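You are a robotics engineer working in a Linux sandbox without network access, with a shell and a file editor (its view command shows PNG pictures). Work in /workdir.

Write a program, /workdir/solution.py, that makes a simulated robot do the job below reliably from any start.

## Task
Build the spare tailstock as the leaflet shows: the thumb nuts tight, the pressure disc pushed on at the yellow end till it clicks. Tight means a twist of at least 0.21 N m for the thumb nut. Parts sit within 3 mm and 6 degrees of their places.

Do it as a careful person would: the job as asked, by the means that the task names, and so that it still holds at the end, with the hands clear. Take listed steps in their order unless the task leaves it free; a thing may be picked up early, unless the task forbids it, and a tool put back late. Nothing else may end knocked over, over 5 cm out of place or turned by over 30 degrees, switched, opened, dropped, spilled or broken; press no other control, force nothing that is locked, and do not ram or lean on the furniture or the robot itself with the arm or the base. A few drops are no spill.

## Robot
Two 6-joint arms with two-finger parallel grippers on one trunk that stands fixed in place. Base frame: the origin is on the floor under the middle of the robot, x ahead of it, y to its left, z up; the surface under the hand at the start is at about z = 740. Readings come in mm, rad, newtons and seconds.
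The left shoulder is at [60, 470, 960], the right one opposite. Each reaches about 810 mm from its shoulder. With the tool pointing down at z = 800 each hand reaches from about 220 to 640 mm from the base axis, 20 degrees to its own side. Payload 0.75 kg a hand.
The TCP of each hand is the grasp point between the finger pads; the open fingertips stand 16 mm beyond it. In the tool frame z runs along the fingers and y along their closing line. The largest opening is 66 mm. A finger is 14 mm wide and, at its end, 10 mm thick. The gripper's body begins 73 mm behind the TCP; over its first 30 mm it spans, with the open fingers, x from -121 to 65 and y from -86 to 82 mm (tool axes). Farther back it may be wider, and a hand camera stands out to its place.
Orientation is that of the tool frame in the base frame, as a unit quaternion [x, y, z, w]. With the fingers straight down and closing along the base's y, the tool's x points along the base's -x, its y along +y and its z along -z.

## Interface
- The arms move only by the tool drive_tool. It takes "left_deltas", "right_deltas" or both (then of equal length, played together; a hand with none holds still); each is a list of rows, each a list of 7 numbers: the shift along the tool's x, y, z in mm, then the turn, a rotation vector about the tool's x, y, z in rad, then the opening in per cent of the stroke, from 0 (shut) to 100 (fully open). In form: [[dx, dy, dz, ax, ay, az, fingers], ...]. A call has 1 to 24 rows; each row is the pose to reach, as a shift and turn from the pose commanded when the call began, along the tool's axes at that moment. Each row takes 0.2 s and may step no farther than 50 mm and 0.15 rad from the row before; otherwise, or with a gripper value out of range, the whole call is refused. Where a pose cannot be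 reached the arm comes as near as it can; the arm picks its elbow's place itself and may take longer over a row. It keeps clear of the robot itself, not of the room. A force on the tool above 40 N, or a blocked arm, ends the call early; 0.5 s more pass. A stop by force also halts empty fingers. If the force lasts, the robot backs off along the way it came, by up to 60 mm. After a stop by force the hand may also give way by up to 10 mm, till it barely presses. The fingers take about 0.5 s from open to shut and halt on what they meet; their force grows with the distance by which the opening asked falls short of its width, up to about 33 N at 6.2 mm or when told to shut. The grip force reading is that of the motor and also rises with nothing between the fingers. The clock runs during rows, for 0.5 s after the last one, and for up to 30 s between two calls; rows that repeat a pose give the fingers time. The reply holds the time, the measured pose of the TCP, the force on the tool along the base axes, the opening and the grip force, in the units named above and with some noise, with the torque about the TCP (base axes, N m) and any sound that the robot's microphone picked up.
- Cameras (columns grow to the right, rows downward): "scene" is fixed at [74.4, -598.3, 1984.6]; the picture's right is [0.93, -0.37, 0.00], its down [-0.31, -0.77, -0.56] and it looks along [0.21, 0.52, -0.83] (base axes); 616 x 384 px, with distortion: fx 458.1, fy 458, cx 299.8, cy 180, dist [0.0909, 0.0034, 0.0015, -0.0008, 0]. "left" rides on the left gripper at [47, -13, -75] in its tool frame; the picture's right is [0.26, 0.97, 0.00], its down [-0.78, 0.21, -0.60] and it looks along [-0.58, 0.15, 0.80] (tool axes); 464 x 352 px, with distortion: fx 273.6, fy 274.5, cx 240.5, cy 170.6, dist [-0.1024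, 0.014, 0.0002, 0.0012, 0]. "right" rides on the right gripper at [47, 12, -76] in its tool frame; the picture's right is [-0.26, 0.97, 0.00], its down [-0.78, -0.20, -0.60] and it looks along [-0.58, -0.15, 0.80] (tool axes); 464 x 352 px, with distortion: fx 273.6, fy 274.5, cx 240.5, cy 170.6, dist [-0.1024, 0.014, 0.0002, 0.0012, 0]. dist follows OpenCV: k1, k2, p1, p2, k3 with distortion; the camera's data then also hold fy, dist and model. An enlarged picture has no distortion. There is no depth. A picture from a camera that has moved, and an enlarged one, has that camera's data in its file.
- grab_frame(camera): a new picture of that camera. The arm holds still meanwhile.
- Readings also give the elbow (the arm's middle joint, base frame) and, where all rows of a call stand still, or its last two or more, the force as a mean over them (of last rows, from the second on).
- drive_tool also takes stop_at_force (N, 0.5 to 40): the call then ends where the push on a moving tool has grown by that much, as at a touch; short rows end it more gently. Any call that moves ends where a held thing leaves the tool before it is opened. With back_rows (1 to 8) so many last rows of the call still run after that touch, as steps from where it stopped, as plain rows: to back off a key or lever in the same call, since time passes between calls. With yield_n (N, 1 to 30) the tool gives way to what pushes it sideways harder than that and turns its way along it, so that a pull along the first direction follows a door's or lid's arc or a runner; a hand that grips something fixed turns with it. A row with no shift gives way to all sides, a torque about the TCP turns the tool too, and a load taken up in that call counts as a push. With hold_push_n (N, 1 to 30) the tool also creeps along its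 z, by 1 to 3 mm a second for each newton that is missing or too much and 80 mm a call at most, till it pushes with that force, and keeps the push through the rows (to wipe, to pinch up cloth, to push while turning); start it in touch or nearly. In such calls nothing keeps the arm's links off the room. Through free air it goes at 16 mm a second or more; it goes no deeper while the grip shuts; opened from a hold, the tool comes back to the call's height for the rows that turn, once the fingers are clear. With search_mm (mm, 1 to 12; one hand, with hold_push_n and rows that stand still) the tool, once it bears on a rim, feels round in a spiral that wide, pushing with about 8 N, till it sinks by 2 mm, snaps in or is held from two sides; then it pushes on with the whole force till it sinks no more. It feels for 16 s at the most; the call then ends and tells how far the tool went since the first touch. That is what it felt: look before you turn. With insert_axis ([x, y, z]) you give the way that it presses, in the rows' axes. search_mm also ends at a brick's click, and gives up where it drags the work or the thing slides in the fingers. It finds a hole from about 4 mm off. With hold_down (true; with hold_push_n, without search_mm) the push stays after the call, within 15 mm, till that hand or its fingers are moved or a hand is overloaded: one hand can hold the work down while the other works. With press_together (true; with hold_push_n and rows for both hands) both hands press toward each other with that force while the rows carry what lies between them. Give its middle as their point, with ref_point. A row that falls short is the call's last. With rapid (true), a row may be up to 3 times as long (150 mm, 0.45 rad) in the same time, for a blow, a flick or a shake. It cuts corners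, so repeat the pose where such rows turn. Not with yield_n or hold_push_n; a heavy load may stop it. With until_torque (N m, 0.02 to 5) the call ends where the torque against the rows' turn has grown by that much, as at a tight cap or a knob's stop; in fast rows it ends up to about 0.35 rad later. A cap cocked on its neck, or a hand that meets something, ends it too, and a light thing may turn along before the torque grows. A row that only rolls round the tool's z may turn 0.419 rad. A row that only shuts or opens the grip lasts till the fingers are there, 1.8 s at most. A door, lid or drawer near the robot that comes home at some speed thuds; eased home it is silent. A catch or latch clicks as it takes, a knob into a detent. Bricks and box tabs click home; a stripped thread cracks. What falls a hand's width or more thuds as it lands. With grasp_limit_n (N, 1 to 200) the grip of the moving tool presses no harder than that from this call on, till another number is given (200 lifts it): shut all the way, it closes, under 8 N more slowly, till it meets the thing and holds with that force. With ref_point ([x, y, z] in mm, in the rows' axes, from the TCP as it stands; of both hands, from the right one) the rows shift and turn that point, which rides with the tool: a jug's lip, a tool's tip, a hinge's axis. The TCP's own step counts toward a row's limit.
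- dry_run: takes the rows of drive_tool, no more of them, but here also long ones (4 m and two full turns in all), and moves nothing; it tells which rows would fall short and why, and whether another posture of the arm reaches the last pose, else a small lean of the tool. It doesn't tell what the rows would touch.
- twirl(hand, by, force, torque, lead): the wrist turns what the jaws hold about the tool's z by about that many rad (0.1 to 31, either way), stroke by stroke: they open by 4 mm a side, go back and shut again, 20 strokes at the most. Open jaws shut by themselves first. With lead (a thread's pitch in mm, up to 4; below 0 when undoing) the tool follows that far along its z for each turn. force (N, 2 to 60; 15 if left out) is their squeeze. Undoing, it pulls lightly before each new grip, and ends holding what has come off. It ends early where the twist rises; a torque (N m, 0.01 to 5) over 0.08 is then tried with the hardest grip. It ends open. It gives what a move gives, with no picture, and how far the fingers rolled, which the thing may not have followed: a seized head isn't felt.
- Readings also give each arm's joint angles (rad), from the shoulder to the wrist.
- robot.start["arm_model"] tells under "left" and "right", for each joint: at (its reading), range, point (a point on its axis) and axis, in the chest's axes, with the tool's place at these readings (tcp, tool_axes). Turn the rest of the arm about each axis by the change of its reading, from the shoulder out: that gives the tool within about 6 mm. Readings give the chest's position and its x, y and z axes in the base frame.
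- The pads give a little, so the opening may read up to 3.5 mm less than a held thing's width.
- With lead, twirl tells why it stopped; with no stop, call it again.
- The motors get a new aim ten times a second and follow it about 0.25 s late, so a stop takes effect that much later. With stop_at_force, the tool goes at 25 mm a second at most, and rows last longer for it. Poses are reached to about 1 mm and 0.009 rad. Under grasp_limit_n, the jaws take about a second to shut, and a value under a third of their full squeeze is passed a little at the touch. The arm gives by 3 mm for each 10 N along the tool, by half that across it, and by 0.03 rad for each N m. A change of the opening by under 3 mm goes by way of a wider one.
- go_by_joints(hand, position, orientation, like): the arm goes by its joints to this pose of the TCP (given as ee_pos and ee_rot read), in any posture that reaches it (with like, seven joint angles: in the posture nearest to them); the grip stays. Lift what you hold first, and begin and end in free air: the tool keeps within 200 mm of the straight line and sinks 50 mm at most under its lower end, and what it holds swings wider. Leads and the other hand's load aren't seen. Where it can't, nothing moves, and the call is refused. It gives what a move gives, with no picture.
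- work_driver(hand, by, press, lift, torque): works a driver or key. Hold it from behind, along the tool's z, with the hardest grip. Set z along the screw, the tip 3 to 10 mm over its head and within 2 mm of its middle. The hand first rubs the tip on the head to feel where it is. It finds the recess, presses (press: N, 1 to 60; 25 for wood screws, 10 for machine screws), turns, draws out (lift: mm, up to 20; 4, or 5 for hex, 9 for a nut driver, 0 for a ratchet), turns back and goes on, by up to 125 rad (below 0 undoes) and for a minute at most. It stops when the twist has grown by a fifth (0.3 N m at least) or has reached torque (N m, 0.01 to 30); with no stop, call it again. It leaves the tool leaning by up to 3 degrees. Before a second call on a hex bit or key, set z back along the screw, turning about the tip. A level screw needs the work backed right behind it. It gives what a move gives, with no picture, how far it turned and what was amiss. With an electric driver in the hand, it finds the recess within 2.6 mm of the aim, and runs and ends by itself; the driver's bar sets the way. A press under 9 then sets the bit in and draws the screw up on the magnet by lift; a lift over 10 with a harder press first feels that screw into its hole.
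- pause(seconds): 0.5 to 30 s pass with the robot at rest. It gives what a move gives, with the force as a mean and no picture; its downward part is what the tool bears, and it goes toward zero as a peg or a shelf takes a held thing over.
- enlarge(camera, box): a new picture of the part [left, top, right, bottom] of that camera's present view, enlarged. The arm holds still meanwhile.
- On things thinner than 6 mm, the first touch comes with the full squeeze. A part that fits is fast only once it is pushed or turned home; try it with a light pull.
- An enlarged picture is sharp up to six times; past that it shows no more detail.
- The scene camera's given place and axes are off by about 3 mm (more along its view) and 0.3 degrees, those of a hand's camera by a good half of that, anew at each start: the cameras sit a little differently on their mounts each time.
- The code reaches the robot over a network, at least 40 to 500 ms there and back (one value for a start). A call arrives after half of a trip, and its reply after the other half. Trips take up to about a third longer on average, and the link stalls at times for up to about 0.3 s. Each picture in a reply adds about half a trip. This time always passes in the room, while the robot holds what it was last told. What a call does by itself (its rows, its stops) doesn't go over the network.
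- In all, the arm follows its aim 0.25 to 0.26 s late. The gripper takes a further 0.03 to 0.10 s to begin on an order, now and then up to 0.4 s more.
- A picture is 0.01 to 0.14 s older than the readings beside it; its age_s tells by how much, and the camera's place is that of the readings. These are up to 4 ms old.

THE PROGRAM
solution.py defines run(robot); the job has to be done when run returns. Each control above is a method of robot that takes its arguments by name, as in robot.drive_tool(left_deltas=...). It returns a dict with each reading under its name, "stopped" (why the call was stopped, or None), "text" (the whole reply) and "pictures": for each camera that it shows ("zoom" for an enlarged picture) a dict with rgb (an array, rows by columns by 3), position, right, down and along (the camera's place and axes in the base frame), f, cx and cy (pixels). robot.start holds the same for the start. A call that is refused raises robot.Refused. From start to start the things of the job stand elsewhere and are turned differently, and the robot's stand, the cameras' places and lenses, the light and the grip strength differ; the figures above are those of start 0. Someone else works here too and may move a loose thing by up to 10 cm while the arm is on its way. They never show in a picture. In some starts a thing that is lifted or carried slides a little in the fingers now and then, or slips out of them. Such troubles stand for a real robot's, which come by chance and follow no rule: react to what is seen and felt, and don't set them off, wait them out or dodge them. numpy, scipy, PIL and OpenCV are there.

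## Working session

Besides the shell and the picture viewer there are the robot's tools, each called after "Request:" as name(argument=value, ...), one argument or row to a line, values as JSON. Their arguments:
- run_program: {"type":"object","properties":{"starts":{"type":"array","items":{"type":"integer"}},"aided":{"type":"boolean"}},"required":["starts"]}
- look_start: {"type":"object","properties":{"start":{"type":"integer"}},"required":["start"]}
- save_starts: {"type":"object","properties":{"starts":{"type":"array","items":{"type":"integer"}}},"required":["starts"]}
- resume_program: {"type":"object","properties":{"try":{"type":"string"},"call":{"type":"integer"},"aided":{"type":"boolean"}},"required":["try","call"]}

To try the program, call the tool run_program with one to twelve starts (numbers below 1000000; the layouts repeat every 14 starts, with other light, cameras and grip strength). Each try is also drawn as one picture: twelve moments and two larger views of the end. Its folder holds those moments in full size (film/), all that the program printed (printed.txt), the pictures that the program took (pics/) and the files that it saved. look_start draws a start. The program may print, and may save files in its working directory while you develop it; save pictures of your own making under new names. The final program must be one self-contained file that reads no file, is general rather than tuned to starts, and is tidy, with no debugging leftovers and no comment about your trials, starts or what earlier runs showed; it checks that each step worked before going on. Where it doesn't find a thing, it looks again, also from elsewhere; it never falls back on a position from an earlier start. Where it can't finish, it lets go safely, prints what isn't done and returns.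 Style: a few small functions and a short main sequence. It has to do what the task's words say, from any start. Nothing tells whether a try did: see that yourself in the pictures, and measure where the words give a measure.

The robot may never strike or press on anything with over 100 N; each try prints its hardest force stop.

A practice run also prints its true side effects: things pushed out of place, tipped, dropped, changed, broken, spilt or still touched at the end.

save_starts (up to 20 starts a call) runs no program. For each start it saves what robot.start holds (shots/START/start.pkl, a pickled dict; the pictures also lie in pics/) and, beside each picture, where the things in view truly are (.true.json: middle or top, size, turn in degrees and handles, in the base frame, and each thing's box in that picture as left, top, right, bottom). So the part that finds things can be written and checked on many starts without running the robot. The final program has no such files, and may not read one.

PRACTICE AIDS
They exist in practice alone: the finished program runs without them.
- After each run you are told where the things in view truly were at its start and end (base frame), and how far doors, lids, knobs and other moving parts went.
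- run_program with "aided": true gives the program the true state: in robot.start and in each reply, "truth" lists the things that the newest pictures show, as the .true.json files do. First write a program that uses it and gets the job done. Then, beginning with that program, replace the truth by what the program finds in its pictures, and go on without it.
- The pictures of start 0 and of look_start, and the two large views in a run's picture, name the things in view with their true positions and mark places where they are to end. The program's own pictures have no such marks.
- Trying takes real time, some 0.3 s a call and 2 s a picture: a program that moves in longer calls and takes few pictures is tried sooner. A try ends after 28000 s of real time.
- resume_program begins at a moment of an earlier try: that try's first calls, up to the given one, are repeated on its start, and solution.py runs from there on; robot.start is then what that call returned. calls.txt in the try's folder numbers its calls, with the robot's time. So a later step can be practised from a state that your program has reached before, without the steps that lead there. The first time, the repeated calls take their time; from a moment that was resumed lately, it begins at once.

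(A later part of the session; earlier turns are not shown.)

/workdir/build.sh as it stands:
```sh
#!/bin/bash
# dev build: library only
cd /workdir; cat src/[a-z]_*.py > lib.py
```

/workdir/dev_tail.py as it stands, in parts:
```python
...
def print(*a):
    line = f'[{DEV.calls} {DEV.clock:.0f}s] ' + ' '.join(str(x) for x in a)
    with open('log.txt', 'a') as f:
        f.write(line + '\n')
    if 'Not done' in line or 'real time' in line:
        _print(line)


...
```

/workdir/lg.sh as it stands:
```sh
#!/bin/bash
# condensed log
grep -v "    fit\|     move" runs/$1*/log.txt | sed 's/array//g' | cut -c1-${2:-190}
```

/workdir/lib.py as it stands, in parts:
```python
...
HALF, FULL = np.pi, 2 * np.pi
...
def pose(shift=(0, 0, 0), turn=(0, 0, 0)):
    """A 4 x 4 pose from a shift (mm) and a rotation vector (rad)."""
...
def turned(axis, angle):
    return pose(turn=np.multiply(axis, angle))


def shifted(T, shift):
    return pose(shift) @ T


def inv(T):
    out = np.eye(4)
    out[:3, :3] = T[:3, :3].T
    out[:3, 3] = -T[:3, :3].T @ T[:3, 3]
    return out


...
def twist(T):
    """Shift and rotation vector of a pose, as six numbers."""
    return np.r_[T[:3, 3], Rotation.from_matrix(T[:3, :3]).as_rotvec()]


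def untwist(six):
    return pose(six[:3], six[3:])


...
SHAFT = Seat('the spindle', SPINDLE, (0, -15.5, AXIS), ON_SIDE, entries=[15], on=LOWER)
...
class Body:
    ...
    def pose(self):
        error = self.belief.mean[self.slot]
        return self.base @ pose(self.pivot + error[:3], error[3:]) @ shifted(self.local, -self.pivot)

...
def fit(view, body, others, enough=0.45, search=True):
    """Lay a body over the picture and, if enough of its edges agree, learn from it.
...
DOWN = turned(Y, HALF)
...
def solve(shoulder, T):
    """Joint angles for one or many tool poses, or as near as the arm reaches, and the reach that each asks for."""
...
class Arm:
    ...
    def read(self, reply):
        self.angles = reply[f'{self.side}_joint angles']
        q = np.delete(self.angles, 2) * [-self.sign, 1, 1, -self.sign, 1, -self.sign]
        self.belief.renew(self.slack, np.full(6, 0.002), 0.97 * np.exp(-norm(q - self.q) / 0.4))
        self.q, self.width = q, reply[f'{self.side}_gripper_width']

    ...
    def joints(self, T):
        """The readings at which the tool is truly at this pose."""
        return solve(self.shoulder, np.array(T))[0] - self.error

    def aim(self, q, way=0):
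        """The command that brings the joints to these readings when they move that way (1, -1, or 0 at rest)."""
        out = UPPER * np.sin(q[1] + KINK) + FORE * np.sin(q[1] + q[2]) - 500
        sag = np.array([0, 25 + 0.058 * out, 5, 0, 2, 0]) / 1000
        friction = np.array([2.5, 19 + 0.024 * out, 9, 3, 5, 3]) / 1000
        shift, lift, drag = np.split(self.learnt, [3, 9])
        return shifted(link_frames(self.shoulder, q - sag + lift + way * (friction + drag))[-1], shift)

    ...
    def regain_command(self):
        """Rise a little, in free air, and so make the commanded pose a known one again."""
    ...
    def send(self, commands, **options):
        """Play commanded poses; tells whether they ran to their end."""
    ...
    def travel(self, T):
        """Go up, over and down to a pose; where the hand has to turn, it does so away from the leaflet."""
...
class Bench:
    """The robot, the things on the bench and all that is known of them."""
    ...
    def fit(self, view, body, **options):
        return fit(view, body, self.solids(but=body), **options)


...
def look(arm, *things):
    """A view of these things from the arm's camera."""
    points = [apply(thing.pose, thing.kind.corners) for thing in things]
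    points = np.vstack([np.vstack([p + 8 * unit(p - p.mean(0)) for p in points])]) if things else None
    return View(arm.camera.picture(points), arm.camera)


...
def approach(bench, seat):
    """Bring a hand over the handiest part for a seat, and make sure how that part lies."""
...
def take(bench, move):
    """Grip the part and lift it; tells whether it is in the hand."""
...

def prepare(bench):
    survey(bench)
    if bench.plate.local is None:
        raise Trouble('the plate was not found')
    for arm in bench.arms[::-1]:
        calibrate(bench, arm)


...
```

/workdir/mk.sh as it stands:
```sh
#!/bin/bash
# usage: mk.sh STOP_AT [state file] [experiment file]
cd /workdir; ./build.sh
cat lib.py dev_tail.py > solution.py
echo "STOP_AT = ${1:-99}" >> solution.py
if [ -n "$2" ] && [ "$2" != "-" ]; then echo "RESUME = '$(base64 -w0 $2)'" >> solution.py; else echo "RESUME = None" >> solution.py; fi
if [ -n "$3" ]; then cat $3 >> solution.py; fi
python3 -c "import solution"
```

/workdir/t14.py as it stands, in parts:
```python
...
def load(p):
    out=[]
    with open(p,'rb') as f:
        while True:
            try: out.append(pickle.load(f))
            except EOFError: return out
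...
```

```bash
cd /workdir; ./lg.sh 018_start4 150 | grep -v inspect | tail -32; tail -22 runs/018_start4/log.txt | cut -c1-200
```

```text
[151 300s] ===== 6 an upper shell real 268 errors [ 0.4 -0.1  0.1 -1.6 -1.   1.3] [-1.2 -0.5  0.5  2.5  0.3 -2.3]
[156 318s] take shell right at [ 546. -175.  750.] tool z [ 0.33 -0.09 -0.94] cost 5.3 relay [290. 100. 761.]
[162 328s]   taken True width 36.9 of 37.2
[175 366s] take shell left at [290.  99. 750.] tool z [-0.  0. -1.] cost 2.9 relay None
[181 376s]   taken True width 34.4 of 34.3
[189 390s]   over [ 1.   -0.28 18.24  0.11  0.16  0.04]
[190 392s]   entry 15 radius 0 [ 1.3  -0.45  9.37 -0.01 -0.04  0.03]
[191 393s]   entry 5 radius 0 [ 1.14 -0.34  0.17  0.05  0.06  0.02]
[192 394s]   entry 2 radius 0 [ 1.85 -0.75  0.18 -0.07 -0.14  0.02]
[195 398s] seated an upper shell [ 1.7 -0.5  0.3] [0.1 0.1 0.1]
[195 398s] ===== 7 a cap real 339 errors [ 0.4 -0.1  0.1 -1.6 -0.9  1.2] [-1.2 -0.5  0.6  2.6  0.2 -2.4]
[197 404s] take cap left at [322. 251. 759.] tool z [ 0. -0. -1.] cost 3.2 relay None
[203 414s]   taken True width 27.5 of 28
[210 427s]   over [-0.43  0.86 27.87  0.07  0.12 -0.33]
[211 429s]   entry 24.4 radius 0 [ 0.48  0.1  18.03  0.1   0.16 -0.21]
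[212 430s]   entry 15.8 radius 0 [ 0.66 -0.04 10.09  0.09  0.16 -0.32]
[213 432s]   entry 2 radius 0 [ 1.22 -0.51  1.81 -0.13 -0.11 -0.21]
[216 436s] seated a cap [ 1.  -0.5  1.8] [-0.1  0.3 -0.2]
[216 436s] ===== 8 a cap real 377 errors [ 0.4 -0.   0.1 -1.6 -1.   1.3] [-1.2 -0.5  0.6  2.5  0.2 -2.4]
[229 450s] survey pla[442 196] spi[577 251] nut[336 -82] cap[523 -11] dis[600 139]S nut[ 329 -223] nut[430 -19] nut[293  28] nut[354 -87] missing []
[232 464s] take cap left at [526. -16. 759.] tool z [ 0.24 -0.52 -0.82] cost 5.7 relay None
[239 476s]   taken True width 27.7 of 28
[240 481s] TEXT drive_tool ['left hand out of reach, approached as far as the arm can: row 24 (row 24: joint 5 at its end (1 is at the shoulder); shor
[241 482s] TEXT drive_tool ['left hand out of reach, approached as far as the arm can: row 1 (row 1: joint 5 at its end (1 is at the shoulder); short 
[249 498s]   over [  2.84 -25.72  17.3    2.36  -2.13   5.21]
[250 500s]   entry 24.4 radius 0 [  3.26 -29.96  13.81   1.61  -2.85   5.12]
[251 502s]   entry 15.8 radius 0 [ -0.44 -39.79  -0.93   0.38  -2.17   4.49]
[252 505s]   entry 2 radius 0 [  4.25 -39.82  -2.1    0.26  -3.63   4.55]
[255 508s] seated a cap [  4.3 -39.8  -2.1] [ 0.3 -3.7  4.6]
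[255 508s] ===== 9 a thumb nut real 455 errors [ 0.4 -0.1  0.1 -1.6 -1.   1.3] [-1.2 -0.5  0.5  2.5  0.2 -2.4]
[255 508s] Not done: dev stop
[255 508s] real time 455
[244 486s]       move l 5 by [ 1.6 25.3 -6. ] miss [ -0.5 -25.6 -11.1] dq [ 42   1  31  21  17 150] mq [ -41   27  -25  -23  -48 -139] shift [-2.9  2.2 -4.5] F [5.0, -2.2, -2.8] R 553
[245 486s]     fit plate 0.77/34 moved [-0.01  1.15 -0.03] 0.1
[245 486s]     fit shell 0.79/47 moved [-0.71 -0.11 -0.66] 0.9
[245 486s]     fit cap* 0.60/165 moved [0.38 0.02 0.18] 0.2
[246 489s]       move l 6 by [-0.4 26.4  2.3] miss [ -0.3 -26.8  -6.5] dq [ 40 -14  34  26  34 145] mq [ -45   12  -19  -20  -54 -140] shift [-2.9  2.2 -4.5] F [5.0, -2.9, -0.4] R 552
[247 492s]       move l 9 by [ 0.4 26.8  6.6] miss [ -1.4 -27.1  -8.7] dq [ 44 -12  19  19  53 139] mq [ -44   17  -17  -24  -55 -142] shift [-2.9  2.2 -4.5] F [-6.2, 2.9, -2.6] R 552
[248 495s]       move l 9 by [ 1.4 27.1  8.7] miss [ -2.6 -26.5 -10.8] dq [ 44 -16  16  23  54 141] mq [ -44   20  -13  -24  -55 -139] shift [-2.9  2.2 -4.5] F [0.3, -0.8, -2.5] R 552
[249 498s]       move l 9 by [ 2.6 26.5 10.8] miss [ -0.  -26.3 -11. ] dq [ 44 -19  12  23  54 138] mq [ -42   26  -26  -22  -52 -139] shift [-2.9  2.2 -4.5] F [13.4, -6.2, -1.6] R 552
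[249 498s]   over [  2.84 -25.72  17.3    2.36  -2.13   5.21]
[250 500s]       move l 7 by [ 0.  26.3  0.9] miss [ -0.  -30.1  -4.4] dq [ 42 -11  34  22  30 144] mq [ -47   10  -23  -28  -56 -138] shift [-2.9  2.2 -4.5] F [2.4, -4.9, -0.5] R 551
[250 500s]   entry 24.4 radius 0 [  3.26 -29.96  13.81   1.61  -2.85   5.12]
[251 502s]       move l 8 by [ 0.  30.1 -4.2] miss [ -3.4 -39.2 -10.5] dq [ 47   2  28  28  38 142] mq [ -59   28  -33  -50  -62 -128] shift [-2.9  2.2 -4.5] F [22.3, -21.2, -3.1] R 551
[251 502s]   entry 15.8 radius 0 [ -0.44 -39.79  -0.93   0.38  -2.17   4.49]
[252 505s]       move l 6 by [ 3.4 39.2 -3.2] miss [  0.4 -39.2   2.1] dq [ 59  -6  40  50  34 134] mq [ -59    2  -36  -41  -57 -133] shift [-2.9  2.2 -4.5] F [8.5, -11.1, 3.6] R 550
[252 505s]   entry 2 radius 0 [  4.25 -39.82  -2.1    0.26  -3.63   4.55]
[254 508s]       move l 4 by [12.   1.5 43.2] miss [  2.6 -25.5  -8.3] dq [  11   -9 -131   -2  138  -29] mq [ -40   38  -59   -9  -34 -138] shift [-2.9  2.2 -4.5] F [-1.9, 0.3, -0.8] R 569
[255 508s]     fit plate 0.73/50 moved [ 0.4  -0.1   0.24] 0.1
[255 508s]     fit cap 0.20/109 moved [0. 0. 0.] 0.0
[255 508s] seated a cap [  4.3 -39.8  -2.1] [ 0.3 -3.7  4.6]
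[255 508s] ===== 9 a thumb nut real 455 errors [ 0.4 -0.1  0.1 -1.6 -1.   1.3] [-1.2 -0.5  0.5  2.5  0.2 -2.4]
[255 508s] Not done: dev stop
[255 508s] real time 455
```

```bash
cd /workdir; cat ov.py; ls runs/018_start7/o01[12]* runs/018_start2/o012* runs/018_start7/film; grep "^\[1\(1[4-9]\|2[0-2]\) " runs/018_start7/log.txt | cut -c1-200; grep "^\[1\(2[3-9]\|30\) " runs/018_start2/log.txt | cut -c1-200
```

```text
import sys,cv2,numpy as np,glob
d=glob.glob(f'runs/{sys.argv[1]}*')[0] if not sys.argv[1].startswith('runs') else sys.argv[1]
ims=[]
for n in sys.argv[2:]:
    im=cv2.imread(f'{d}/o{int(n):04d}.jpg'); cv2.putText(im,n,(5,20),0,.7,(0,255,255),2); ims.append(im)
cols=2 if len(ims)<=4 else 3
if len(ims)>4: ims=[cv2.resize(i,None,fx=.75,fy=.75,interpolation=cv2.INTER_AREA) for i in ims]
h=max(i.shape[0] for i in ims); w=max(i.shape[1] for i in ims)
out=np.zeros((h*((len(ims)+cols-1)//cols),w*min(cols,len(ims)),3),np.uint8)
for k,i in enumerate(ims): out[k//cols*h:k//cols*h+i.shape[0],k%cols*w:k%cols*w+i.shape[1]]=i
cv2.imwrite('tmp/a.png',out)
runs/018_start2/o0123.jpg
runs/018_start2/o0125.jpg
runs/018_start7/o0113.jpg
runs/018_start7/o0116.jpg
runs/018_start7/o0118.jpg

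runs/018_start7/film:
00_0s.png
01_19s.png
02_49s.png
03_70s.png
04_96s.png
05_107s.png
06_129s.png
07_145s.png
08_179s.png
09_212s.png
10_237s.png
11_271s.png
[115 258s]       move l 23 by [171.7  -4.8  -6.2] miss [-1.2 -1.3  1.8] dq [  120   373  -613    98    39 -1478] mq [-3 -5  4  2  1  0] shift [0.5 0.3 0.2] F [-2.4, 1.2, -1.6] R 531
[116 258s]     fit spindle 0.64/128 moved [-0.74 -0.27  0.02] 0.1
[116 258s]     fit plate 0.86/16 moved [-1.11 -0.26  0.22] 0.1
[116 258s]     fit spindle rest 0.64/86 moved [ 0.88 -0.87 -0.96] 0.6
[116 258s] inspect spindle left [630. 241. 773.] -> [(array([623.2, 243.7, 773.2]), -0.0)]
[116 258s] take spindle left at [623. 244. 773.] tool z [ 0.34 -0.   -0.94] cost 2.2 relay None
[117 262s]       move l 2 by [  4.2   3.  -31.8] miss [0.5 1.  1. ] dq [  7  62  -6   9 -51 -16] mq [ 1 -3  2  3 -1 -3] shift [0.6 0.3 0.3] F [6.1, -3.0, -0.5] R 531
[118 262s]     fit spindle 0.57/216 moved [ 0.01 -0.02 -0.03] 0.1
[119 264s]       move l 3 by [  3.1  -0.9 -10.4] miss [-0.7 -1.   0.4] dq [  2  29 -20  -3  -8   5] mq [-2 -1  1  0  0  0] shift [0.7 0.3 0.2] F [-4.8, 1.7, -1.5] R 534
[120 266s]       move l 3 by [  5.4   0.9 -13.6] miss [0.3 0.1 0.6] dq [  5  40 -30   0 -10   1] mq [ 1  0 -2 -4  2  5] shift [0.7 0.3 0.2] F [-7.1, 3.0, -1.7] R 538
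[122 270s]       move l 4 by [-0.1 -0.1 29.9] miss [ -4.6   2.6 -13.5] dq [  0 -50  -9 -10  59  15] mq [ 0 19  7  3  2 -5] shift [ 3.9  0.5 10.4] F [1.6, 0.0, -8.9] R 539
[122 270s]   taken True width 19.3 of 20
[123 274s]     fit spindle 0.74/124 moved [-0.66  0.46  0.19] 0.1
[123 274s]     fit plate 0.85/83 moved [-1.37  1.14  0.09] 0.1
[123 274s]     fit spindle rest 0.77/121 moved [ 0.14  0.11 -0.47] 0.1
[123 274s] inspect spindle right [574.   9. 773.] -> [(array([574.4,  10.8, 773.1]), 0.0)]
[123 274s] take spindle right at [574.  11. 773.] tool z [ 0.63  0.29 -0.72] cost 4.9 relay None
[124 278s]       move r 2 by [ 10.4   8.9 -29.6] miss [-0.1  1.2  2. ] dq [  27   78    5 -312 -128  248] mq [ 0 -2 -4  9  2 -3] shift [ 0.7 -0.  -0.4] F [-5.1, -6.0, 0.5] R 562
[125 278s]     fit spindle 0.68/173 moved [-0.11 -0.04 -0.21] 0.3
[126 280s]       move r 3 by [ 6.8 -0.1 -9.6] miss [ 2.5 -2.1 -0.8] dq [ -6  40 -49   5   8 -15] mq [-5  4 -7  7  4 -6] shift [-0.6  0.5  0.1] F [-3.2, -4.4, 0.0] R 568
[127 282s]       move r 5 by [-2.5  2.1  0.8] miss [-0.5 -1.  -1.8] dq [ 4 -4  6 -7 -3  5] mq [ 0  0  5 -5 -1 10] shift [-0.3  0.6  0.6] F [-5.0, -8.1, -0.4] R 568
[128 284s]       move r 3 by [ 9.5  2.7 -8.8] miss [-0.8  1.8  0.8] dq [ -9  56 -84  35  15 -49] mq [ 2 -1  1  0 -5  1] shift [-0.3  0.6  0.6] F [4.9, 6.6, -1.9] R 576
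[130 287s] STOPPED drive_tool stopped in row 6 (right hand): the force on the tool passed its limit at 40 N (the readings are from after the stop); the commanded pose is now the measured one
[130 287s] TEXT drive_tool ['stops so far: 1, the hardest at 40 N', 'stopped in row 6 (right hand): the force on the tool passed its limit at 40 N (the readings are from after the stop); the commanded
[130 287s]       move r 4 by [-0.  0. 30.] miss [ -5.3  -5.6 -29.3] dq [  0 -58  12  37  39 -44] mq [ 0 39  5  2  0  6] shift [-0.3  0.6  0.6] F [-1.9, -3.9, -0.6] R 575
[130 287s]   taken False width 19.7 of 20
```

View /workdir/runs/018_start7/film.png

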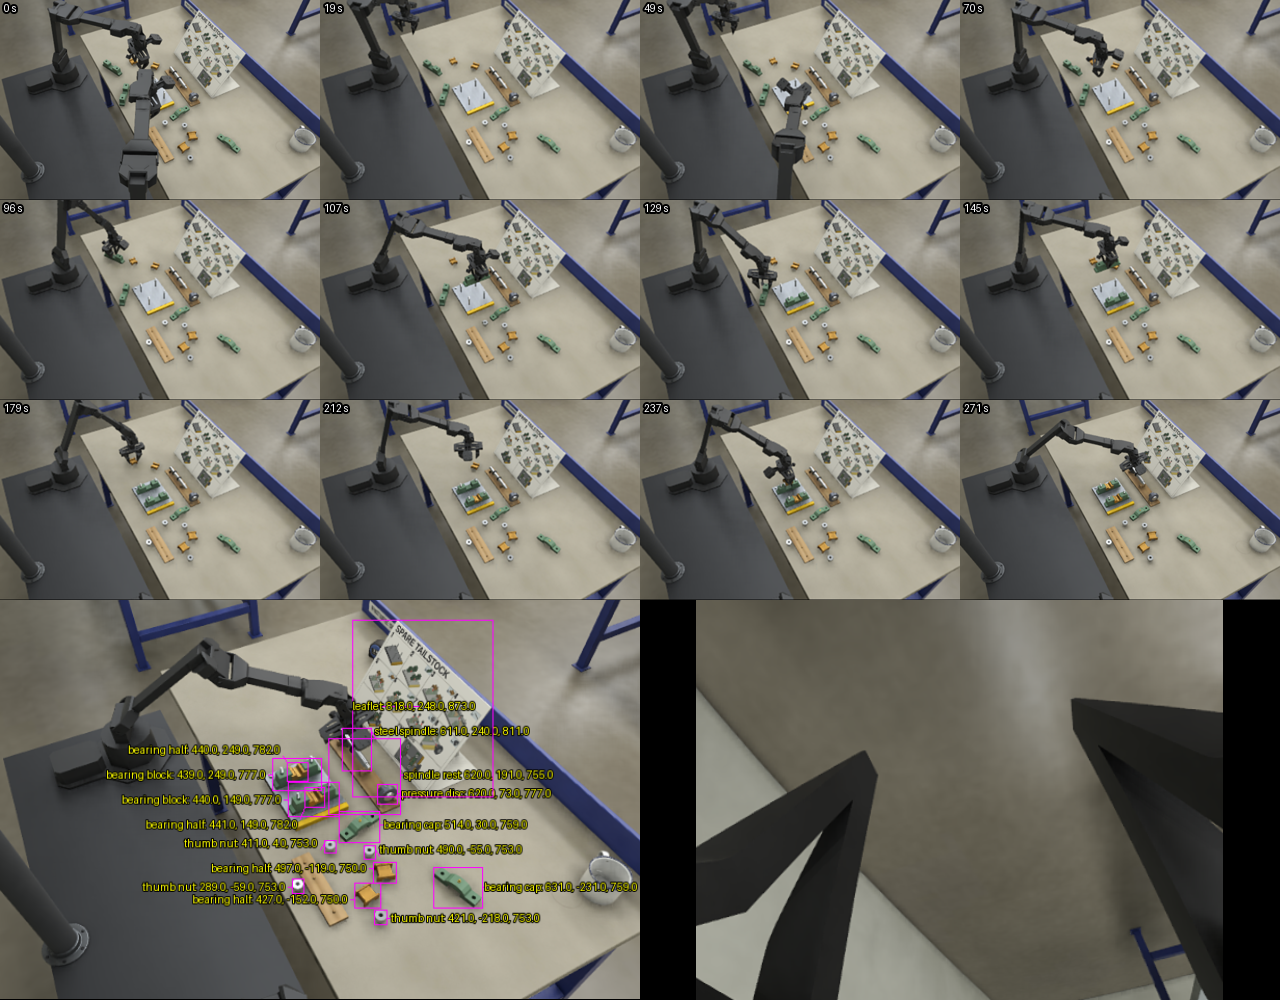

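```bash
cd /workdir; python3 - <<'E'
import pickle,cv2,numpy as np
ims=[]
for r,n in (('018_start7',116),('018_start7',118),('018_start2',123),('018_start2',125)):
    name,p,_=pickle.load(open(f'runs/{r}/p{n:04d}.pkl','rb')); im=p['rgb'][...,::-1]; ims.append(cv2.resize(im,(696,528)))
cv2.imwrite('tmp/a.png',np.vstack([np.hstack(ims[:2]),np.hstack(ims[2:])]))
E
```

```text
(no output)
```

View /workdir/tmp/a.png

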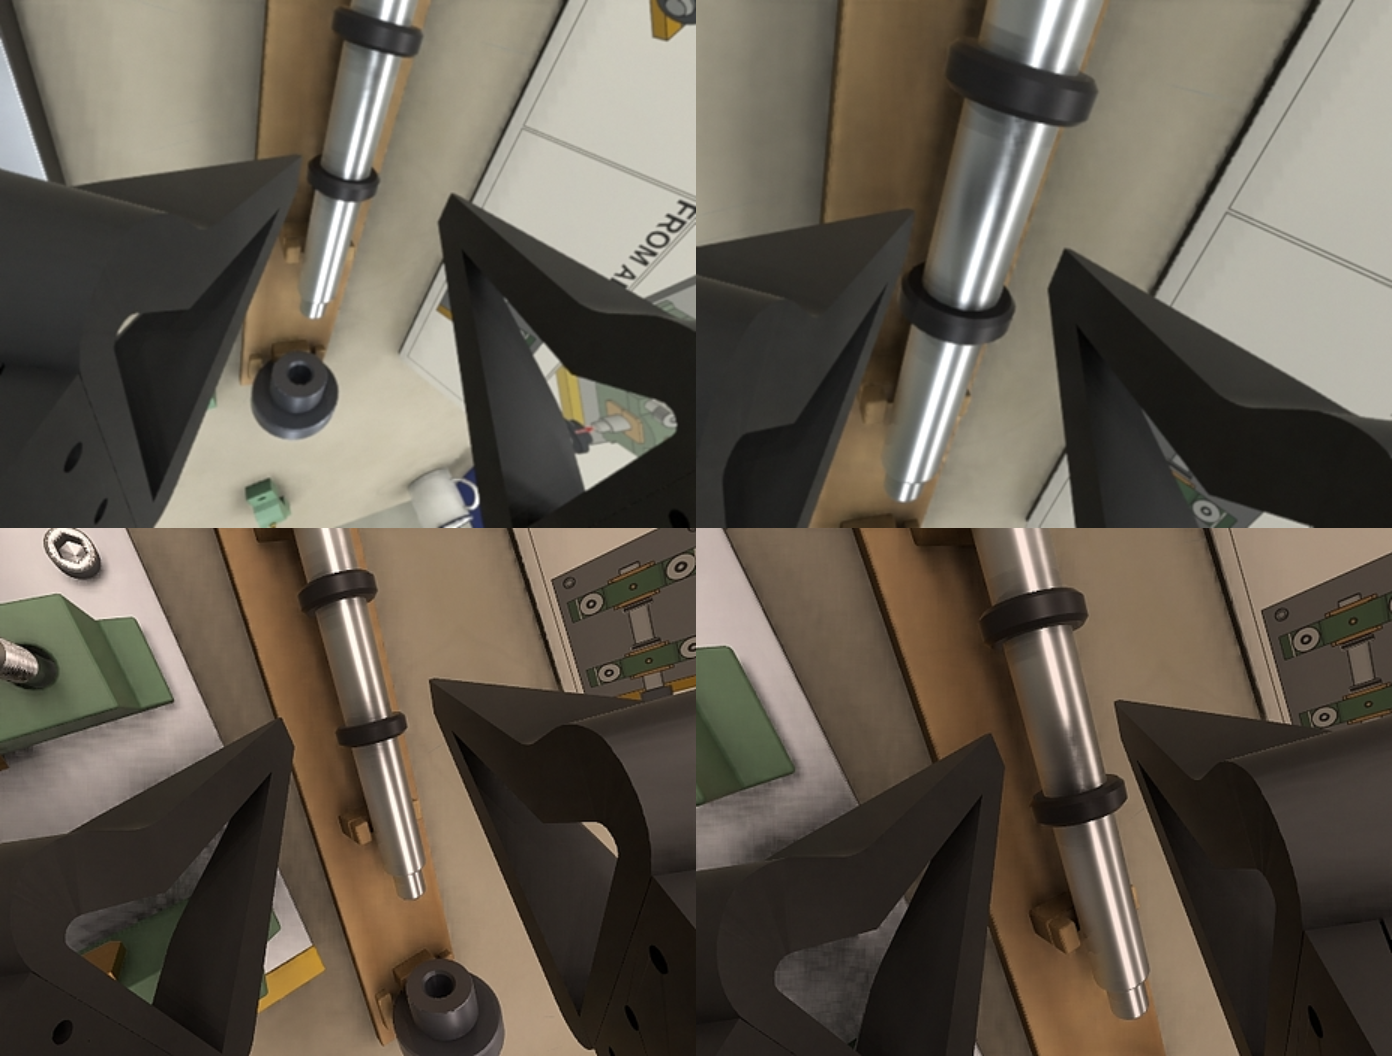

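```bash
cd /workdir; cat > e2.py <<'E'
def EXPERIMENT(robot):
    bench = Bench(robot)
    for a in bench.arms: print(a.side, 'reading now', robot.start[a.side + '_joint angles'], 'was', a.angles)
    move = approach(bench, SHAFT); arm = move.arm
    line = arm.line
    def raw(T, n, tag):
        path = arm.joints([arm.pose @ untwist(twist(inv(arm.pose) @ T) * (k + 1) / n) for k in range(n)])
        ways = np.sign(np.diff([arm.q, *path], axis=0))
        arm.send([arm.aim(q, w) for q, w in zip(path, ways)])
        print(tag, 'F', arm.reply['left_wrist_force'], 'M', arm.reply['left_moment'], 'dq', np.int32(1e3 * (path[-1] - path[0])), 'mq', np.int32(1e3 * (arm.q - path[-1])), arm.centre, 'R', solve(arm.shoulder, arm.pose)[1])
    take(bench, move)
    P = arm.pose
    for rep in range(2):
        for n in (8, 3):
            raw(shifted(P, 80 * Z), n, f'up{n}')
            raw(shifted(P, 80 * Z - 100 * X), n, f'back{n}')
            raw(shifted(P, 80 * Z), n, f'out{n}')
            raw(P, n, f'down{n}')
            if arm.adrift: arm.regain_command()
    bench.fit(look(arm), arm.held)
E
./mk.sh 9 runs/018_start7/c0113.state e2.py
```

```text
(no output)
```

Request:
resume_program(
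  try="018_start7",
  call=113,
)

```text
start 7: the program ran to its end; ended at 249 s after 0 calls; force stops 1, the hardest at 40 N; side effects: none; picture: runs/019_start7/film.png
truly, at the start (base frame, mm): bearing half middle [559.0, 400.0, 750.0], turned 127.0 degrees; bearing half middle [427.0, -152.0, 750.0], turned -82.0 degrees; bearing block middle [322.0, 499.0, 761.0], turned -158.0 degrees; bearing cap middle [631.0, -231.0, 759.0], turned 17.0 degrees; bearing half middle [459.0, 497.0, 750.0], turned 0.0 degrees; bearing half middle [497.0, -119.0, 750.0], turned -109.0 degrees; bearing block middle [306.0, 275.0, 761.0], turned -36.0 degrees; bearing cap middle [514.0, 30.0, 759.0], turned -79.0 degrees; steel spindle middle [623.0, 235.0, 773.0], turned 179.0 degrees; thumb nut middle [411.0, 4.0, 753.0], turned -173.0 degrees; thumb nut middle [289.0, -59.0, 753.0], turned -113.0 degrees; thumb nut middle [490.0, -55.0, 753.0], turned 101.0 degrees; thumb nut middle [421.0, -218.0, 753.0], turned -135.0 degrees; pressure disc middle [621.0, 73.0, 777.0], turned -178.0 degrees; nut board middle [335.0, -80.0, 748.0], turned -90.0 degrees; spindle rest middle [621.0, 191.0, 755.0], turned -91.0 degrees
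truly, at the end (base frame, mm): bearing half middle [438.0, 249.0, 796.0], turned 89.0 degrees; bearing half middle [427.0, -152.0, 750.0], turned -82.0 degrees; bearing block middle [379.0, 589.0, 761.0], turned -149.0 degrees; bearing cap middle [631.0, -231.0, 759.0], turned 17.0 degrees; bearing half middle [459.0, 497.0, 750.0], turned 0.0 degrees; bearing half middle [497.0, -119.0, 750.0], turned -109.0 degrees; bearing block middle [440.0, 250.0, 777.0], turned -91.0 degrees; bearing cap middle [514.0, 30.0, 759.0], turned -79.0 degrees; steel spindle middle [623.0, 235.0, 773.0], turned 179.0 degrees; thumb nut middle [411.0, 4.0, 753.0], turned -173.0 degrees; thumb nut middle [289.0, -59.0, 753.0], turned -113.0 degrees; thumb nut middle [490.0, -55.0, 753.0], turned 101.0 degrees; thumb nut middle [421.0, -218.0, 753.0], turned -135.0 degrees; pressure disc middle [621.0, 73.0, 777.0], turned -178.0 degrees; spindle rest middle [621.0, 191.0, 755.0], turned -91.0 degrees; nut board middle [335.0, -80.0, 748.0], turned -90.0 degrees
Traceback (most recent call last):
  File "solution.py", line 1548, in run
    EXPERIMENT(Spy(robot)) if EXPERIMENT else _run(Spy(robot))
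    ~~~~~~~~~~^^^^^^^^^^^^
  File "solution.py", line 1561, in EXPERIMENT
    for a in bench.arms: print(a.side, 'reading now', robot.start[a.side + '_joint angles'], 'was', a.angles)
                                                      ~~~~~~~~~~~^^^^^^^^^^^^^^^^^^^^^^^^^^
KeyError: 'left_joint angles'

[113 0s] real time 122
```

```bash
cd /workdir; ./lg.sh 019 220 | head -50
```

```text
[113 0s] real time 122
```

```bash
cd /workdir; python3 - <<'E'
s=open('e2.py').read()
s=s.replace("    for a in bench.arms: print(a.side, 'reading now', robot.start[a.side + '_joint angles'], 'was', a.angles)\n","    prepare(bench)\n")
s=s.replace("arm.reply['left_wrist_force']","arm.reply[arm.side + '_wrist_force']").replace("arm.reply['left_moment']","arm.reply[arm.side + '_moment']")
s=s.replace("SHAFT)","SimpleNamespace(**{**SHAFT.__dict__}))")
open('e2.py','w').write(s)
E
./mk.sh 9 - e2.py; ./lg.sh 018_start7 200 | head -8
```

```text
[13 17s] survey pla[447 205] spi[628 197] nut[341 -74] blo[329 507] blo[313 282] cap[520  37] cap[ 636 -225] she[567 407] she[467 505] she[ 432 -147]F she[ 503 -113]F dis[627  79]S spi[630 241]S nut[4
[28 80s] ===== 0 a block real 70 errors [-0.3  0.6 -0.8  3.   1.  -1. ] [ 0.3  0.5 -0.7  0.1 -1.3 -1.2]
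[30 85s] inspect block left [329. 507. 761.] -> [(([371.8, 589.1, 760.9]), 1.0)]
[32 89s] inspect block left [372. 589. 761.] -> [(([368.1, 589.6, 760.9]), 1.0)]
[32 89s] take block left at [368. 590. 761.] tool z [-0. -0. -1.] cost 2.1 relay None
[38 101s]   taken True width 27.9 of 28
[46 116s]   over [-0.21 -0.9  69.96 -0.1   0.02 -0.1 ]
[47 118s]   entry 66.4 radius 0 [ 0.63  0.07 63.87 -0.06 -0.25 -0.15]
```

Request:
run_program(
  starts=[2,7],
)

```text
start 2: the program ran to its end; ended at 130 s after 61 calls; force stops 8, the hardest at 40 N; side effects: ts spindle is still touched; picture: runs/020_start2/film.png
truly, at the start (base frame, mm): 
truly, at the end (base frame, mm): 
[61 130s] real time 90

start 7: the program ran to its end; ended at 126 s after 56 calls; force stops 9, the hardest at 40 N; side effects: ts spindle is still touched; picture: runs/020_start7/film.png
truly, at the start (base frame, mm): bearing half middle [559.0, 400.0, 750.0], turned 127.0 degrees; bearing half middle [427.0, -152.0, 750.0], turned -82.0 degrees; bearing block middle [322.0, 499.0, 761.0], turned -158.0 degrees; bearing cap middle [631.0, -231.0, 759.0], turned 17.0 degrees; bearing half middle [459.0, 497.0, 750.0], turned 0.0 degrees; bearing half middle [497.0, -119.0, 750.0], turned -109.0 degrees; bearing block middle [306.0, 275.0, 761.0], turned -36.0 degrees; bearing cap middle [514.0, 30.0, 759.0], turned -79.0 degrees; steel spindle middle [623.0, 235.0, 773.0], turned 179.0 degrees; thumb nut middle [411.0, 4.0, 753.0], turned -173.0 degrees; thumb nut middle [289.0, -59.0, 753.0], turned -113.0 degrees; thumb nut middle [490.0, -55.0, 753.0], turned 101.0 degrees; thumb nut middle [421.0, -218.0, 753.0], turned -135.0 degrees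; pressure disc middle [621.0, 73.0, 777.0], turned -178.0 degrees; nut board middle [335.0, -80.0, 748.0], turned -90.0 degrees; spindle rest middle [621.0, 191.0, 755.0], turned -91.0 degrees
truly, at the end (base frame, mm): bearing half middle [559.0, 400.0, 750.0], turned 127.0 degrees; bearing half middle [427.0, -152.0, 750.0], turned -82.0 degrees; bearing block middle [322.0, 499.0, 761.0], turned -158.0 degrees; bearing cap middle [631.0, -231.0, 759.0], turned 17.0 degrees; bearing half middle [459.0, 497.0, 750.0], turned 0.0 degrees; bearing half middle [497.0, -119.0, 750.0], turned -109.0 degrees; bearing block middle [306.0, 275.0, 761.0], turned -36.0 degrees; bearing cap middle [514.0, 30.0, 759.0], turned -79.0 degrees; steel spindle middle [617.0, 238.0, 808.0], turned 171.0 degrees; thumb nut middle [411.0, 4.0, 753.0], turned -173.0 degrees; thumb nut middle [289.0, -59.0, 753.0], turned -113.0 degrees; thumb nut middle [490.0, -55.0, 753.0], turned 101.0 degrees; thumb nut middle [421.0, -218.0, 753.0], turned -135.0 degrees; pressure disc middle [620.0, 73.0, 777.0], turned -178.0 degrees; spindle rest middle [619.0, 191.0, 755.0], turned -90.0 degrees; leaflet middle [818.0, 248.0, 873.0], turned -90.0 degrees
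[56 126s] real time 84
```

```bash
cd /workdir; for s in 2 7; do ./lg.sh 020_start$s 200 | grep -v TEXT | head -32; done
```

```text
[14 16s] survey pla[440  -4] spi[571 -33] nut[ 336 -282] blo[373 307] blo[569 159] cap[301 -91] cap[ 451 -458] she[582 306] she[ 418 -316]F she[ 554 -379]F she[344 195] dis[ 565 -150]S spi[575  11]S n
[34 88s] inspect spindle right [575.  11. 773.] -> [(([573. ,  11.7, 773.3]), -0.0)]
[34 88s] take spindle right at [573.  12. 773.] tool z [ 0.63  0.3  -0.72] cost 5.0 relay None
[40 99s] STOPPED drive_tool stopped in row 6 (right hand): the force on the tool passed its limit at 40 N (the readings are from after the stop); the commanded pose is now the measured one
[40 99s]   taken False width 19.5 of 20
[41 100s] STOPPED drive_tool stopped in row 4 (right hand): the force on the tool passed its limit at 40 N (the readings are from after the stop); the commanded pose is now the measured one
[41 100s] up8 F [-11.7, -15.1, 1.6] M [0.1, -0.07, 0.12] dq [   0 -113  -17   79  115  -99] mq [   0  124   17  -60 -103   83] [560.21   9.94 779.03] R 574.7043734095042
[42 101s] STOPPED drive_tool stopped in row 4 (right hand): the force on the tool passed its limit at 40 N (the readings are from after the stop); the commanded pose is now the measured one
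[42 101s] back8 F [-14.9, -16.3, 2.8] M [0.04, -0.14, 0.12] dq [ 129 -313  377 -179    0  271] mq [-124  304 -336  148  -20 -235] [542.97   7.35 782.42] R 561.486444778255
[43 104s] STOPPED drive_tool stopped in row 9 (right hand): the force on the tool passed its limit at 40 N (the readings are from after the stop); the commanded pose is now the measured one
[43 104s] out8 F [-0.3, -0.8, -2.5] M [0.26, -0.12, 0.11] dq [ -18  -47 -131  110  127 -147] mq [ -1  52 -25   8  13   0] [562.99   9.78 831.41] R 578.6858043589752
[44 107s] down8 F [-8.0, -11.3, 3.7] M [-0.39, 0.21, -0.13] dq [   1   72   29  -88 -122  100] mq [  0 -14  -1  -5   6  -4] [566.02  13.51 789.74] R 575.3620132220332
[46 109s] STOPPED drive_tool stopped in row 3 (right hand): the force on the tool passed its limit at 40 N (the readings are from after the stop); the commanded pose is now the measured one
[46 109s] up3 F [-7.0, -8.5, 1.2] M [-0.19, 0.17, -0.14] dq [  1 -72 -16  42  65 -46] mq [  0 103  12 -19 -39  38] [556.54   5.08 787.59] R 575.1713666866017
[47 110s] STOPPED drive_tool stopped in row 4 (right hand): the force on the tool passed its limit at 40 N (the readings are from after the stop); the commanded pose is now the measured one
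[47 110s] back3 F [-13.1, -16.8, 1.4] M [0.04, -0.11, 0.12] dq [ 100 -213  265 -162  -25  234] mq [-112  254 -270  153    4 -227] [529.56   1.21 788.31] R 553.6639505823069
[48 112s] out3 F [-18.3, -20.9, -3.8] M [0.18, -0.16, 0.13] dq [ -21    2 -153   81   84 -117] mq [ -6   3 -17   6   2  -1] [568.73  11.67 863.47] R 577.9608620853159
[49 113s] down3 F [-5.9, -8.5, 0.1] M [-0.19, 0.15, -0.15] dq [  4  93   5 -65 -80  75] mq [ -4   6 -39  15   9  -8] [570.52  15.93 789.05] R 578.8620525607435
[51 116s] STOPPED drive_tool stopped in row 5 (right hand): the force on the tool passed its limit at 40 N (the readings are from after the stop); the commanded pose is now the measured one
[51 116s] up8 F [2.6, 2.5, -0.8] M [-0.18, 0.21, -0.08] dq [   9 -121   13   42   86  -56] mq [-10 125  -6 -43 -58  43] [565.75   2.18 782.91] R 576.9526252593851
[52 118s] back8 F [9.8, 15.5, -11.8] M [0.17, -0.11, 0.18] dq [ 139 -313  396 -196  -38  308] mq [-11  16 -22  24  -4 -33] [469.98  12.92 856.15] R 518.9887682603513
[53 120s] out8 F [-19.4, -21.2, -3.0] M [0.17, -0.12, 0.08] dq [-115  208 -414  221  119 -325] mq [ -8  33 -78  41  28 -47] [571.36  16.42 863.22] R 583.2329760159305
[54 122s] down8 F [2.7, 4.5, 0.8] M [-0.3, 0.08, -0.04] dq [   7   91   70 -117 -133  141] mq [ -4  31 -79  47  21 -67] [571.    19.7  784.93] R 582.3221806832611
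[56 124s] STOPPED drive_tool stopped in row 3 (right hand): the force on the tool passed its limit at 40 N (the readings are from after the stop); the commanded pose is now the measured one
[56 124s] up3 F [-3.8, -6.7, 0.9] M [-0.28, 0.2, -0.05] dq [   3 -102   31   12   56  -10] mq [ -6 129 -17 -12 -61   3] [562.61   8.08 783.21] R 577.9606428967725
[57 126s] back3 F [11.5, 17.0, -11.2] M [0.28, 0.07, 0.13] dq [ 105 -228  278 -161   -6  252] mq [-18  23 -31  21 -14 -31] [474.62  13.35 856.04] R 520.3900246920296
[58 127s] out3 F [-18.1, -21.4, -3.0] M [0.1, -0.11, 0.09] dq [ -81  163 -328  169  110 -246] mq [ -8  40 -85  38  32 -50] [571.9   16.12 860.93] R 583.8033878174316
[59 129s] down3 F [4.2, 4.3, 0.0] M [-0.32, 0.17, -0.13] dq [  5  70  48 -89 -99 111] mq [  -8   43 -105   66   30  -88] [573.74  20.35 785.22] R 584.4465323423759
[61 130s] real time 90
[13 17s] survey pla[447 205] spi[628 197] nut[341 -74] blo[329 507] blo[313 282] cap[520  37] cap[ 636 -225] she[567 407] she[467 505] she[ 503 -113]F she[ 432 -147]F dis[627  79]S spi[630 241]S nut[4
[30 82s] inspect spindle left [630. 241. 773.] -> [(([623.9, 243.4, 773.1]), -0.0)]
[30 82s] take spindle left at [624. 243. 773.] tool z [ 0.34 -0.   -0.94] cost 2.2 relay None
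[36 93s]   taken True width 19.5 of 20
[37 95s] STOPPED drive_tool stopped in row 8 (left hand): the force on the tool passed its limit at 40 N (the readings are from after the stop); the commanded pose is now the measured one
[37 95s] up8 F [3.7, -2.5, -0.5] M [0.18, 0.26, 0.01] dq [  0 -93 -69 -18 160  32] mq [  0 102  -8   0  -9   3] [610.54 255.67 819.4 ] R 550.8913337826843
[38 97s] STOPPED drive_tool stopped in row 4 (left hand): the force on the tool passed its limit at 40 N (the readings are from after the stop); the commanded pose is now the measured one
[38 97s] back8 F [-12.7, 5.7, -4.0] M [-0.05, -0.24, -0.07] dq [ -80 -347  458   56 -168 -142] mq [  82  406 -471  -61  178  148] [592.95 258.69 796.37] R 540.9063038706299
[39 99s] STOPPED drive_tool stopped in row 7 (left hand): the force on the tool passed its limit at 40 N (the readings are from after the stop); the commanded pose is now the measured one
[39 99s] out8 F [4.9, -2.7, -0.7] M [0.06, 0.0, 0.0] dq [  6 -86 -64  -1  35   8] mq [  1 101 -10  -3  13   3] [607.28 257.97 819.58] R 551.1280320442257
[40 101s] down8 F [7.8, -2.5, -1.1] M [0.04, 0.29, 0.06] dq [  -1    7   72   22 -169  -35] mq [  1  -7 -13  -2  21   2] [619.03 253.34 805.09] R 541.9759909177085
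[42 104s] STOPPED drive_tool stopped in row 3 (left hand): the force on the tool passed its limit at 40 N (the readings are from after the stop); the commanded pose is now the measured one
[42 104s] up3 F [4.3, -1.5, -1.1] M [0.17, 0.23, -0.01] dq [ -1 -64 -25  -9  56  14] mq [  0  99 -28   3  23   0] [610.88 256.51 826.62] R 553.4784594176771
[43 105s] STOPPED drive_tool stopped in row 3 (left hand): the force on the tool passed its limit at 40 N (the readings are from after the stop); the commanded pose is now the measured one
[43 105s] back3 F [-11.1, 5.1, -4.2] M [-0.05, -0.17, -0.03] dq [ -63 -253  339   43 -135 -108] mq [  79  401 -437  -54  183  130] [582.71 262.7  788.83] R 536.1612645119233
[44 107s] STOPPED drive_tool stopped in row 4 (left hand): the force on the tool passed its limit at 40 N (the readings are from after the stop); the commanded pose is now the measured one
[44 107s] out3 F [3.8, -1.1, 0.3] M [0.14, 0.13, -0.01] dq [  6 -57 -79  -6  26  18] mq [ 1 92 -9  0 29 -5] [605.86 259.52 824.28] R 551.1086117290536
[45 108s] down3 F [5.0, -1.6, -1.7] M [-0.01, 0.29, 0.04] dq [  -1   13   52   15 -139  -21] mq [  0 -14  -3  -9  16   8] [617.04 251.58 805.99] R 540.6026223528751
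[47 112s] up8 F [2.5, -1.5, -13.5] M [-0.04, -0.25, 0.0] dq [  0 -79 -39  -1  77   9] mq [  3  19 -39  -3  36  10] [619.6  254.14 877.12] R 554.818784839876
[48 114s] back8 F [17.0, -7.7, -7.9] M [0.05, 0.28, 0.08] dq [ -83 -273  486   59 -210 -148] mq [  2   7 -22  -6  31  13] [518.32 253.6  878.87] R 466.5379348272469
[49 116s] out8 F [-21.3, 9.4, -5.8] M [-0.05, -0.24, 0.0] dq [  74  264 -463  -49  169  124] mq [  3   8 -30  -5  32  10] [618.83 254.03 880.73] R 553.7170224637682
[50 119s] down8 F [2.5, -0.8, 1.0] M [0.04, 0.27, 0.09] dq [  -3   91   85   24 -183  -41] mq [ 1  0 -8 -2 23  1] [616.2  254.57 799.06] R 541.2824192396592
[51 120s] STOPPED drive_tool stopped in row 4 (left hand): the force on the tool passed its limit at 40 N (the readings are from after the stop); the commanded pose is now the measured one
[51 120s] up3 F [5.9, -2.4, -1.0] M [0.2, 0.24, -0.04] dq [ -1 -67 -52 -12 109  23] mq [  1 106 -11   0  -7   1] [610.99 256.63 818.06] R 551.3563515255196
[52 122s] STOPPED drive_tool stopped in row 3 (left hand): the force on the tool passed its limit at 40 N (the readings are from after the stop); the commanded pose is now the measured one
[52 122s] back3 F [-14.8, 5.5, -2.8] M [-0.08, -0.2, -0.03] dq [ -64 -259  329   44 -114 -109] mq [  79  405 -436  -55  171  130] [583.75 261.8  786.53] R 536.0142838816384
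[53 123s] STOPPED drive_tool stopped in row 4 (left hand): the force on the tool passed its limit at 40 N (the readings are from after the stop); the commanded pose is now the measured one
[53 123s] out3 F [5.5, -2.1, -1.2] M [0.19, 0.25, 0.04] dq [  6 -60 -80  -6  34  18] mq [ 1 97 23 -1 -2 -3] [601.64 260.45 811.89] R 546.8776992198136
[54 125s] down3 F [5.8, -2.4, -1.5] M [0.07, 0.28, 0.07] dq [  -1    9   32   16 -118  -23] mq [ -2  -9 -18   0  33   0] [617.93 251.77 807.27] R 542.6363595029925
[56 126s] real time 84
```

```bash
cd /workdir; cat > e3.py <<'E'
def EXPERIMENT(robot):
    bench = Bench(robot)
    prepare(bench)
    move = approach(bench, SHAFT); arm = move.arm
    take(bench, move)
    def go(q, n):
        path = np.linspace(arm.q, q, n + 1)[1:]
        ways = np.sign(np.diff([arm.q, *path], axis=0).round(4))
        return arm.send([arm.aim(p, w) for p, w in zip(path, ways)])
    def at(r, lean, z):
        return pose(arm.shoulder * [1, 1, 0], Z * .5 * arm.sign) @ pose((r, 0, z)) @ turned(Y, -lean) @ turned(Z, HALF / 2) @ DOWN
    arm.travel(at(400, 0, 920))
    arm.learnt[:3] = 0
    rows = []
    for lean, radii in ((0, (480, 530, 570, 600)), (.35, (560, 600, 640, 675)), (.75, (600, 640, 680, 720))):
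        for r in radii:
            home = arm.joints(at(400, 0, 920))
            q = arm.joints(at(r, lean, 880))
            ok0 = go(q, 14)
            q0 = arm.q.copy()
            ok = go(q0 - [0, .05, .01, 0, 0, 0], 4)
            q1 = arm.q.copy(); F = arm.reply[arm.side + '_wrist_force']
            ok2 = ok and go(q0 - [0, .08, .02, 0, 0, 0], 3)
            print('lean', lean, 'r', r, ok0, ok, ok2, 'q', q0[[1, 2, 4]], 'arrive miss', np.int32(1e3 * (q0 - q))[1:3], 'rose', np.int32(1e3 * (q0 - q1))[1], np.int32(1e3 * (q0 - arm.q))[1], 'F', F)
            if arm.adrift: arm.regain_command()
            go(arm.q + [0, 0, .25, 0, 0, 0], 5)
            for _ in range(3):
                if go(home, 14): break
                arm.regain_command()
E
./mk.sh 9 - e3.py
```

```text
(no output)
```

Request:
run_program(
  starts=[0,4],
)

```text
start 0: the program ran to its end; ended at 244 s after 105 calls; force stops 9, the hardest at 40 N; side effects: ts spindle is still touched; picture: runs/021_start0/film.png
truly, at the start (base frame, mm): 
truly, at the end (base frame, mm): 
[105 244s] real time 145

start 4: the program ran to its end; ended at 242 s after 111 calls; force stops 10, the hardest at 40 N; side effects: ts spindle is still touched; picture: runs/021_start4/film.png
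truly, at the start (base frame, mm): 
truly, at the end (base frame, mm): 
[111 242s] real time 147
```

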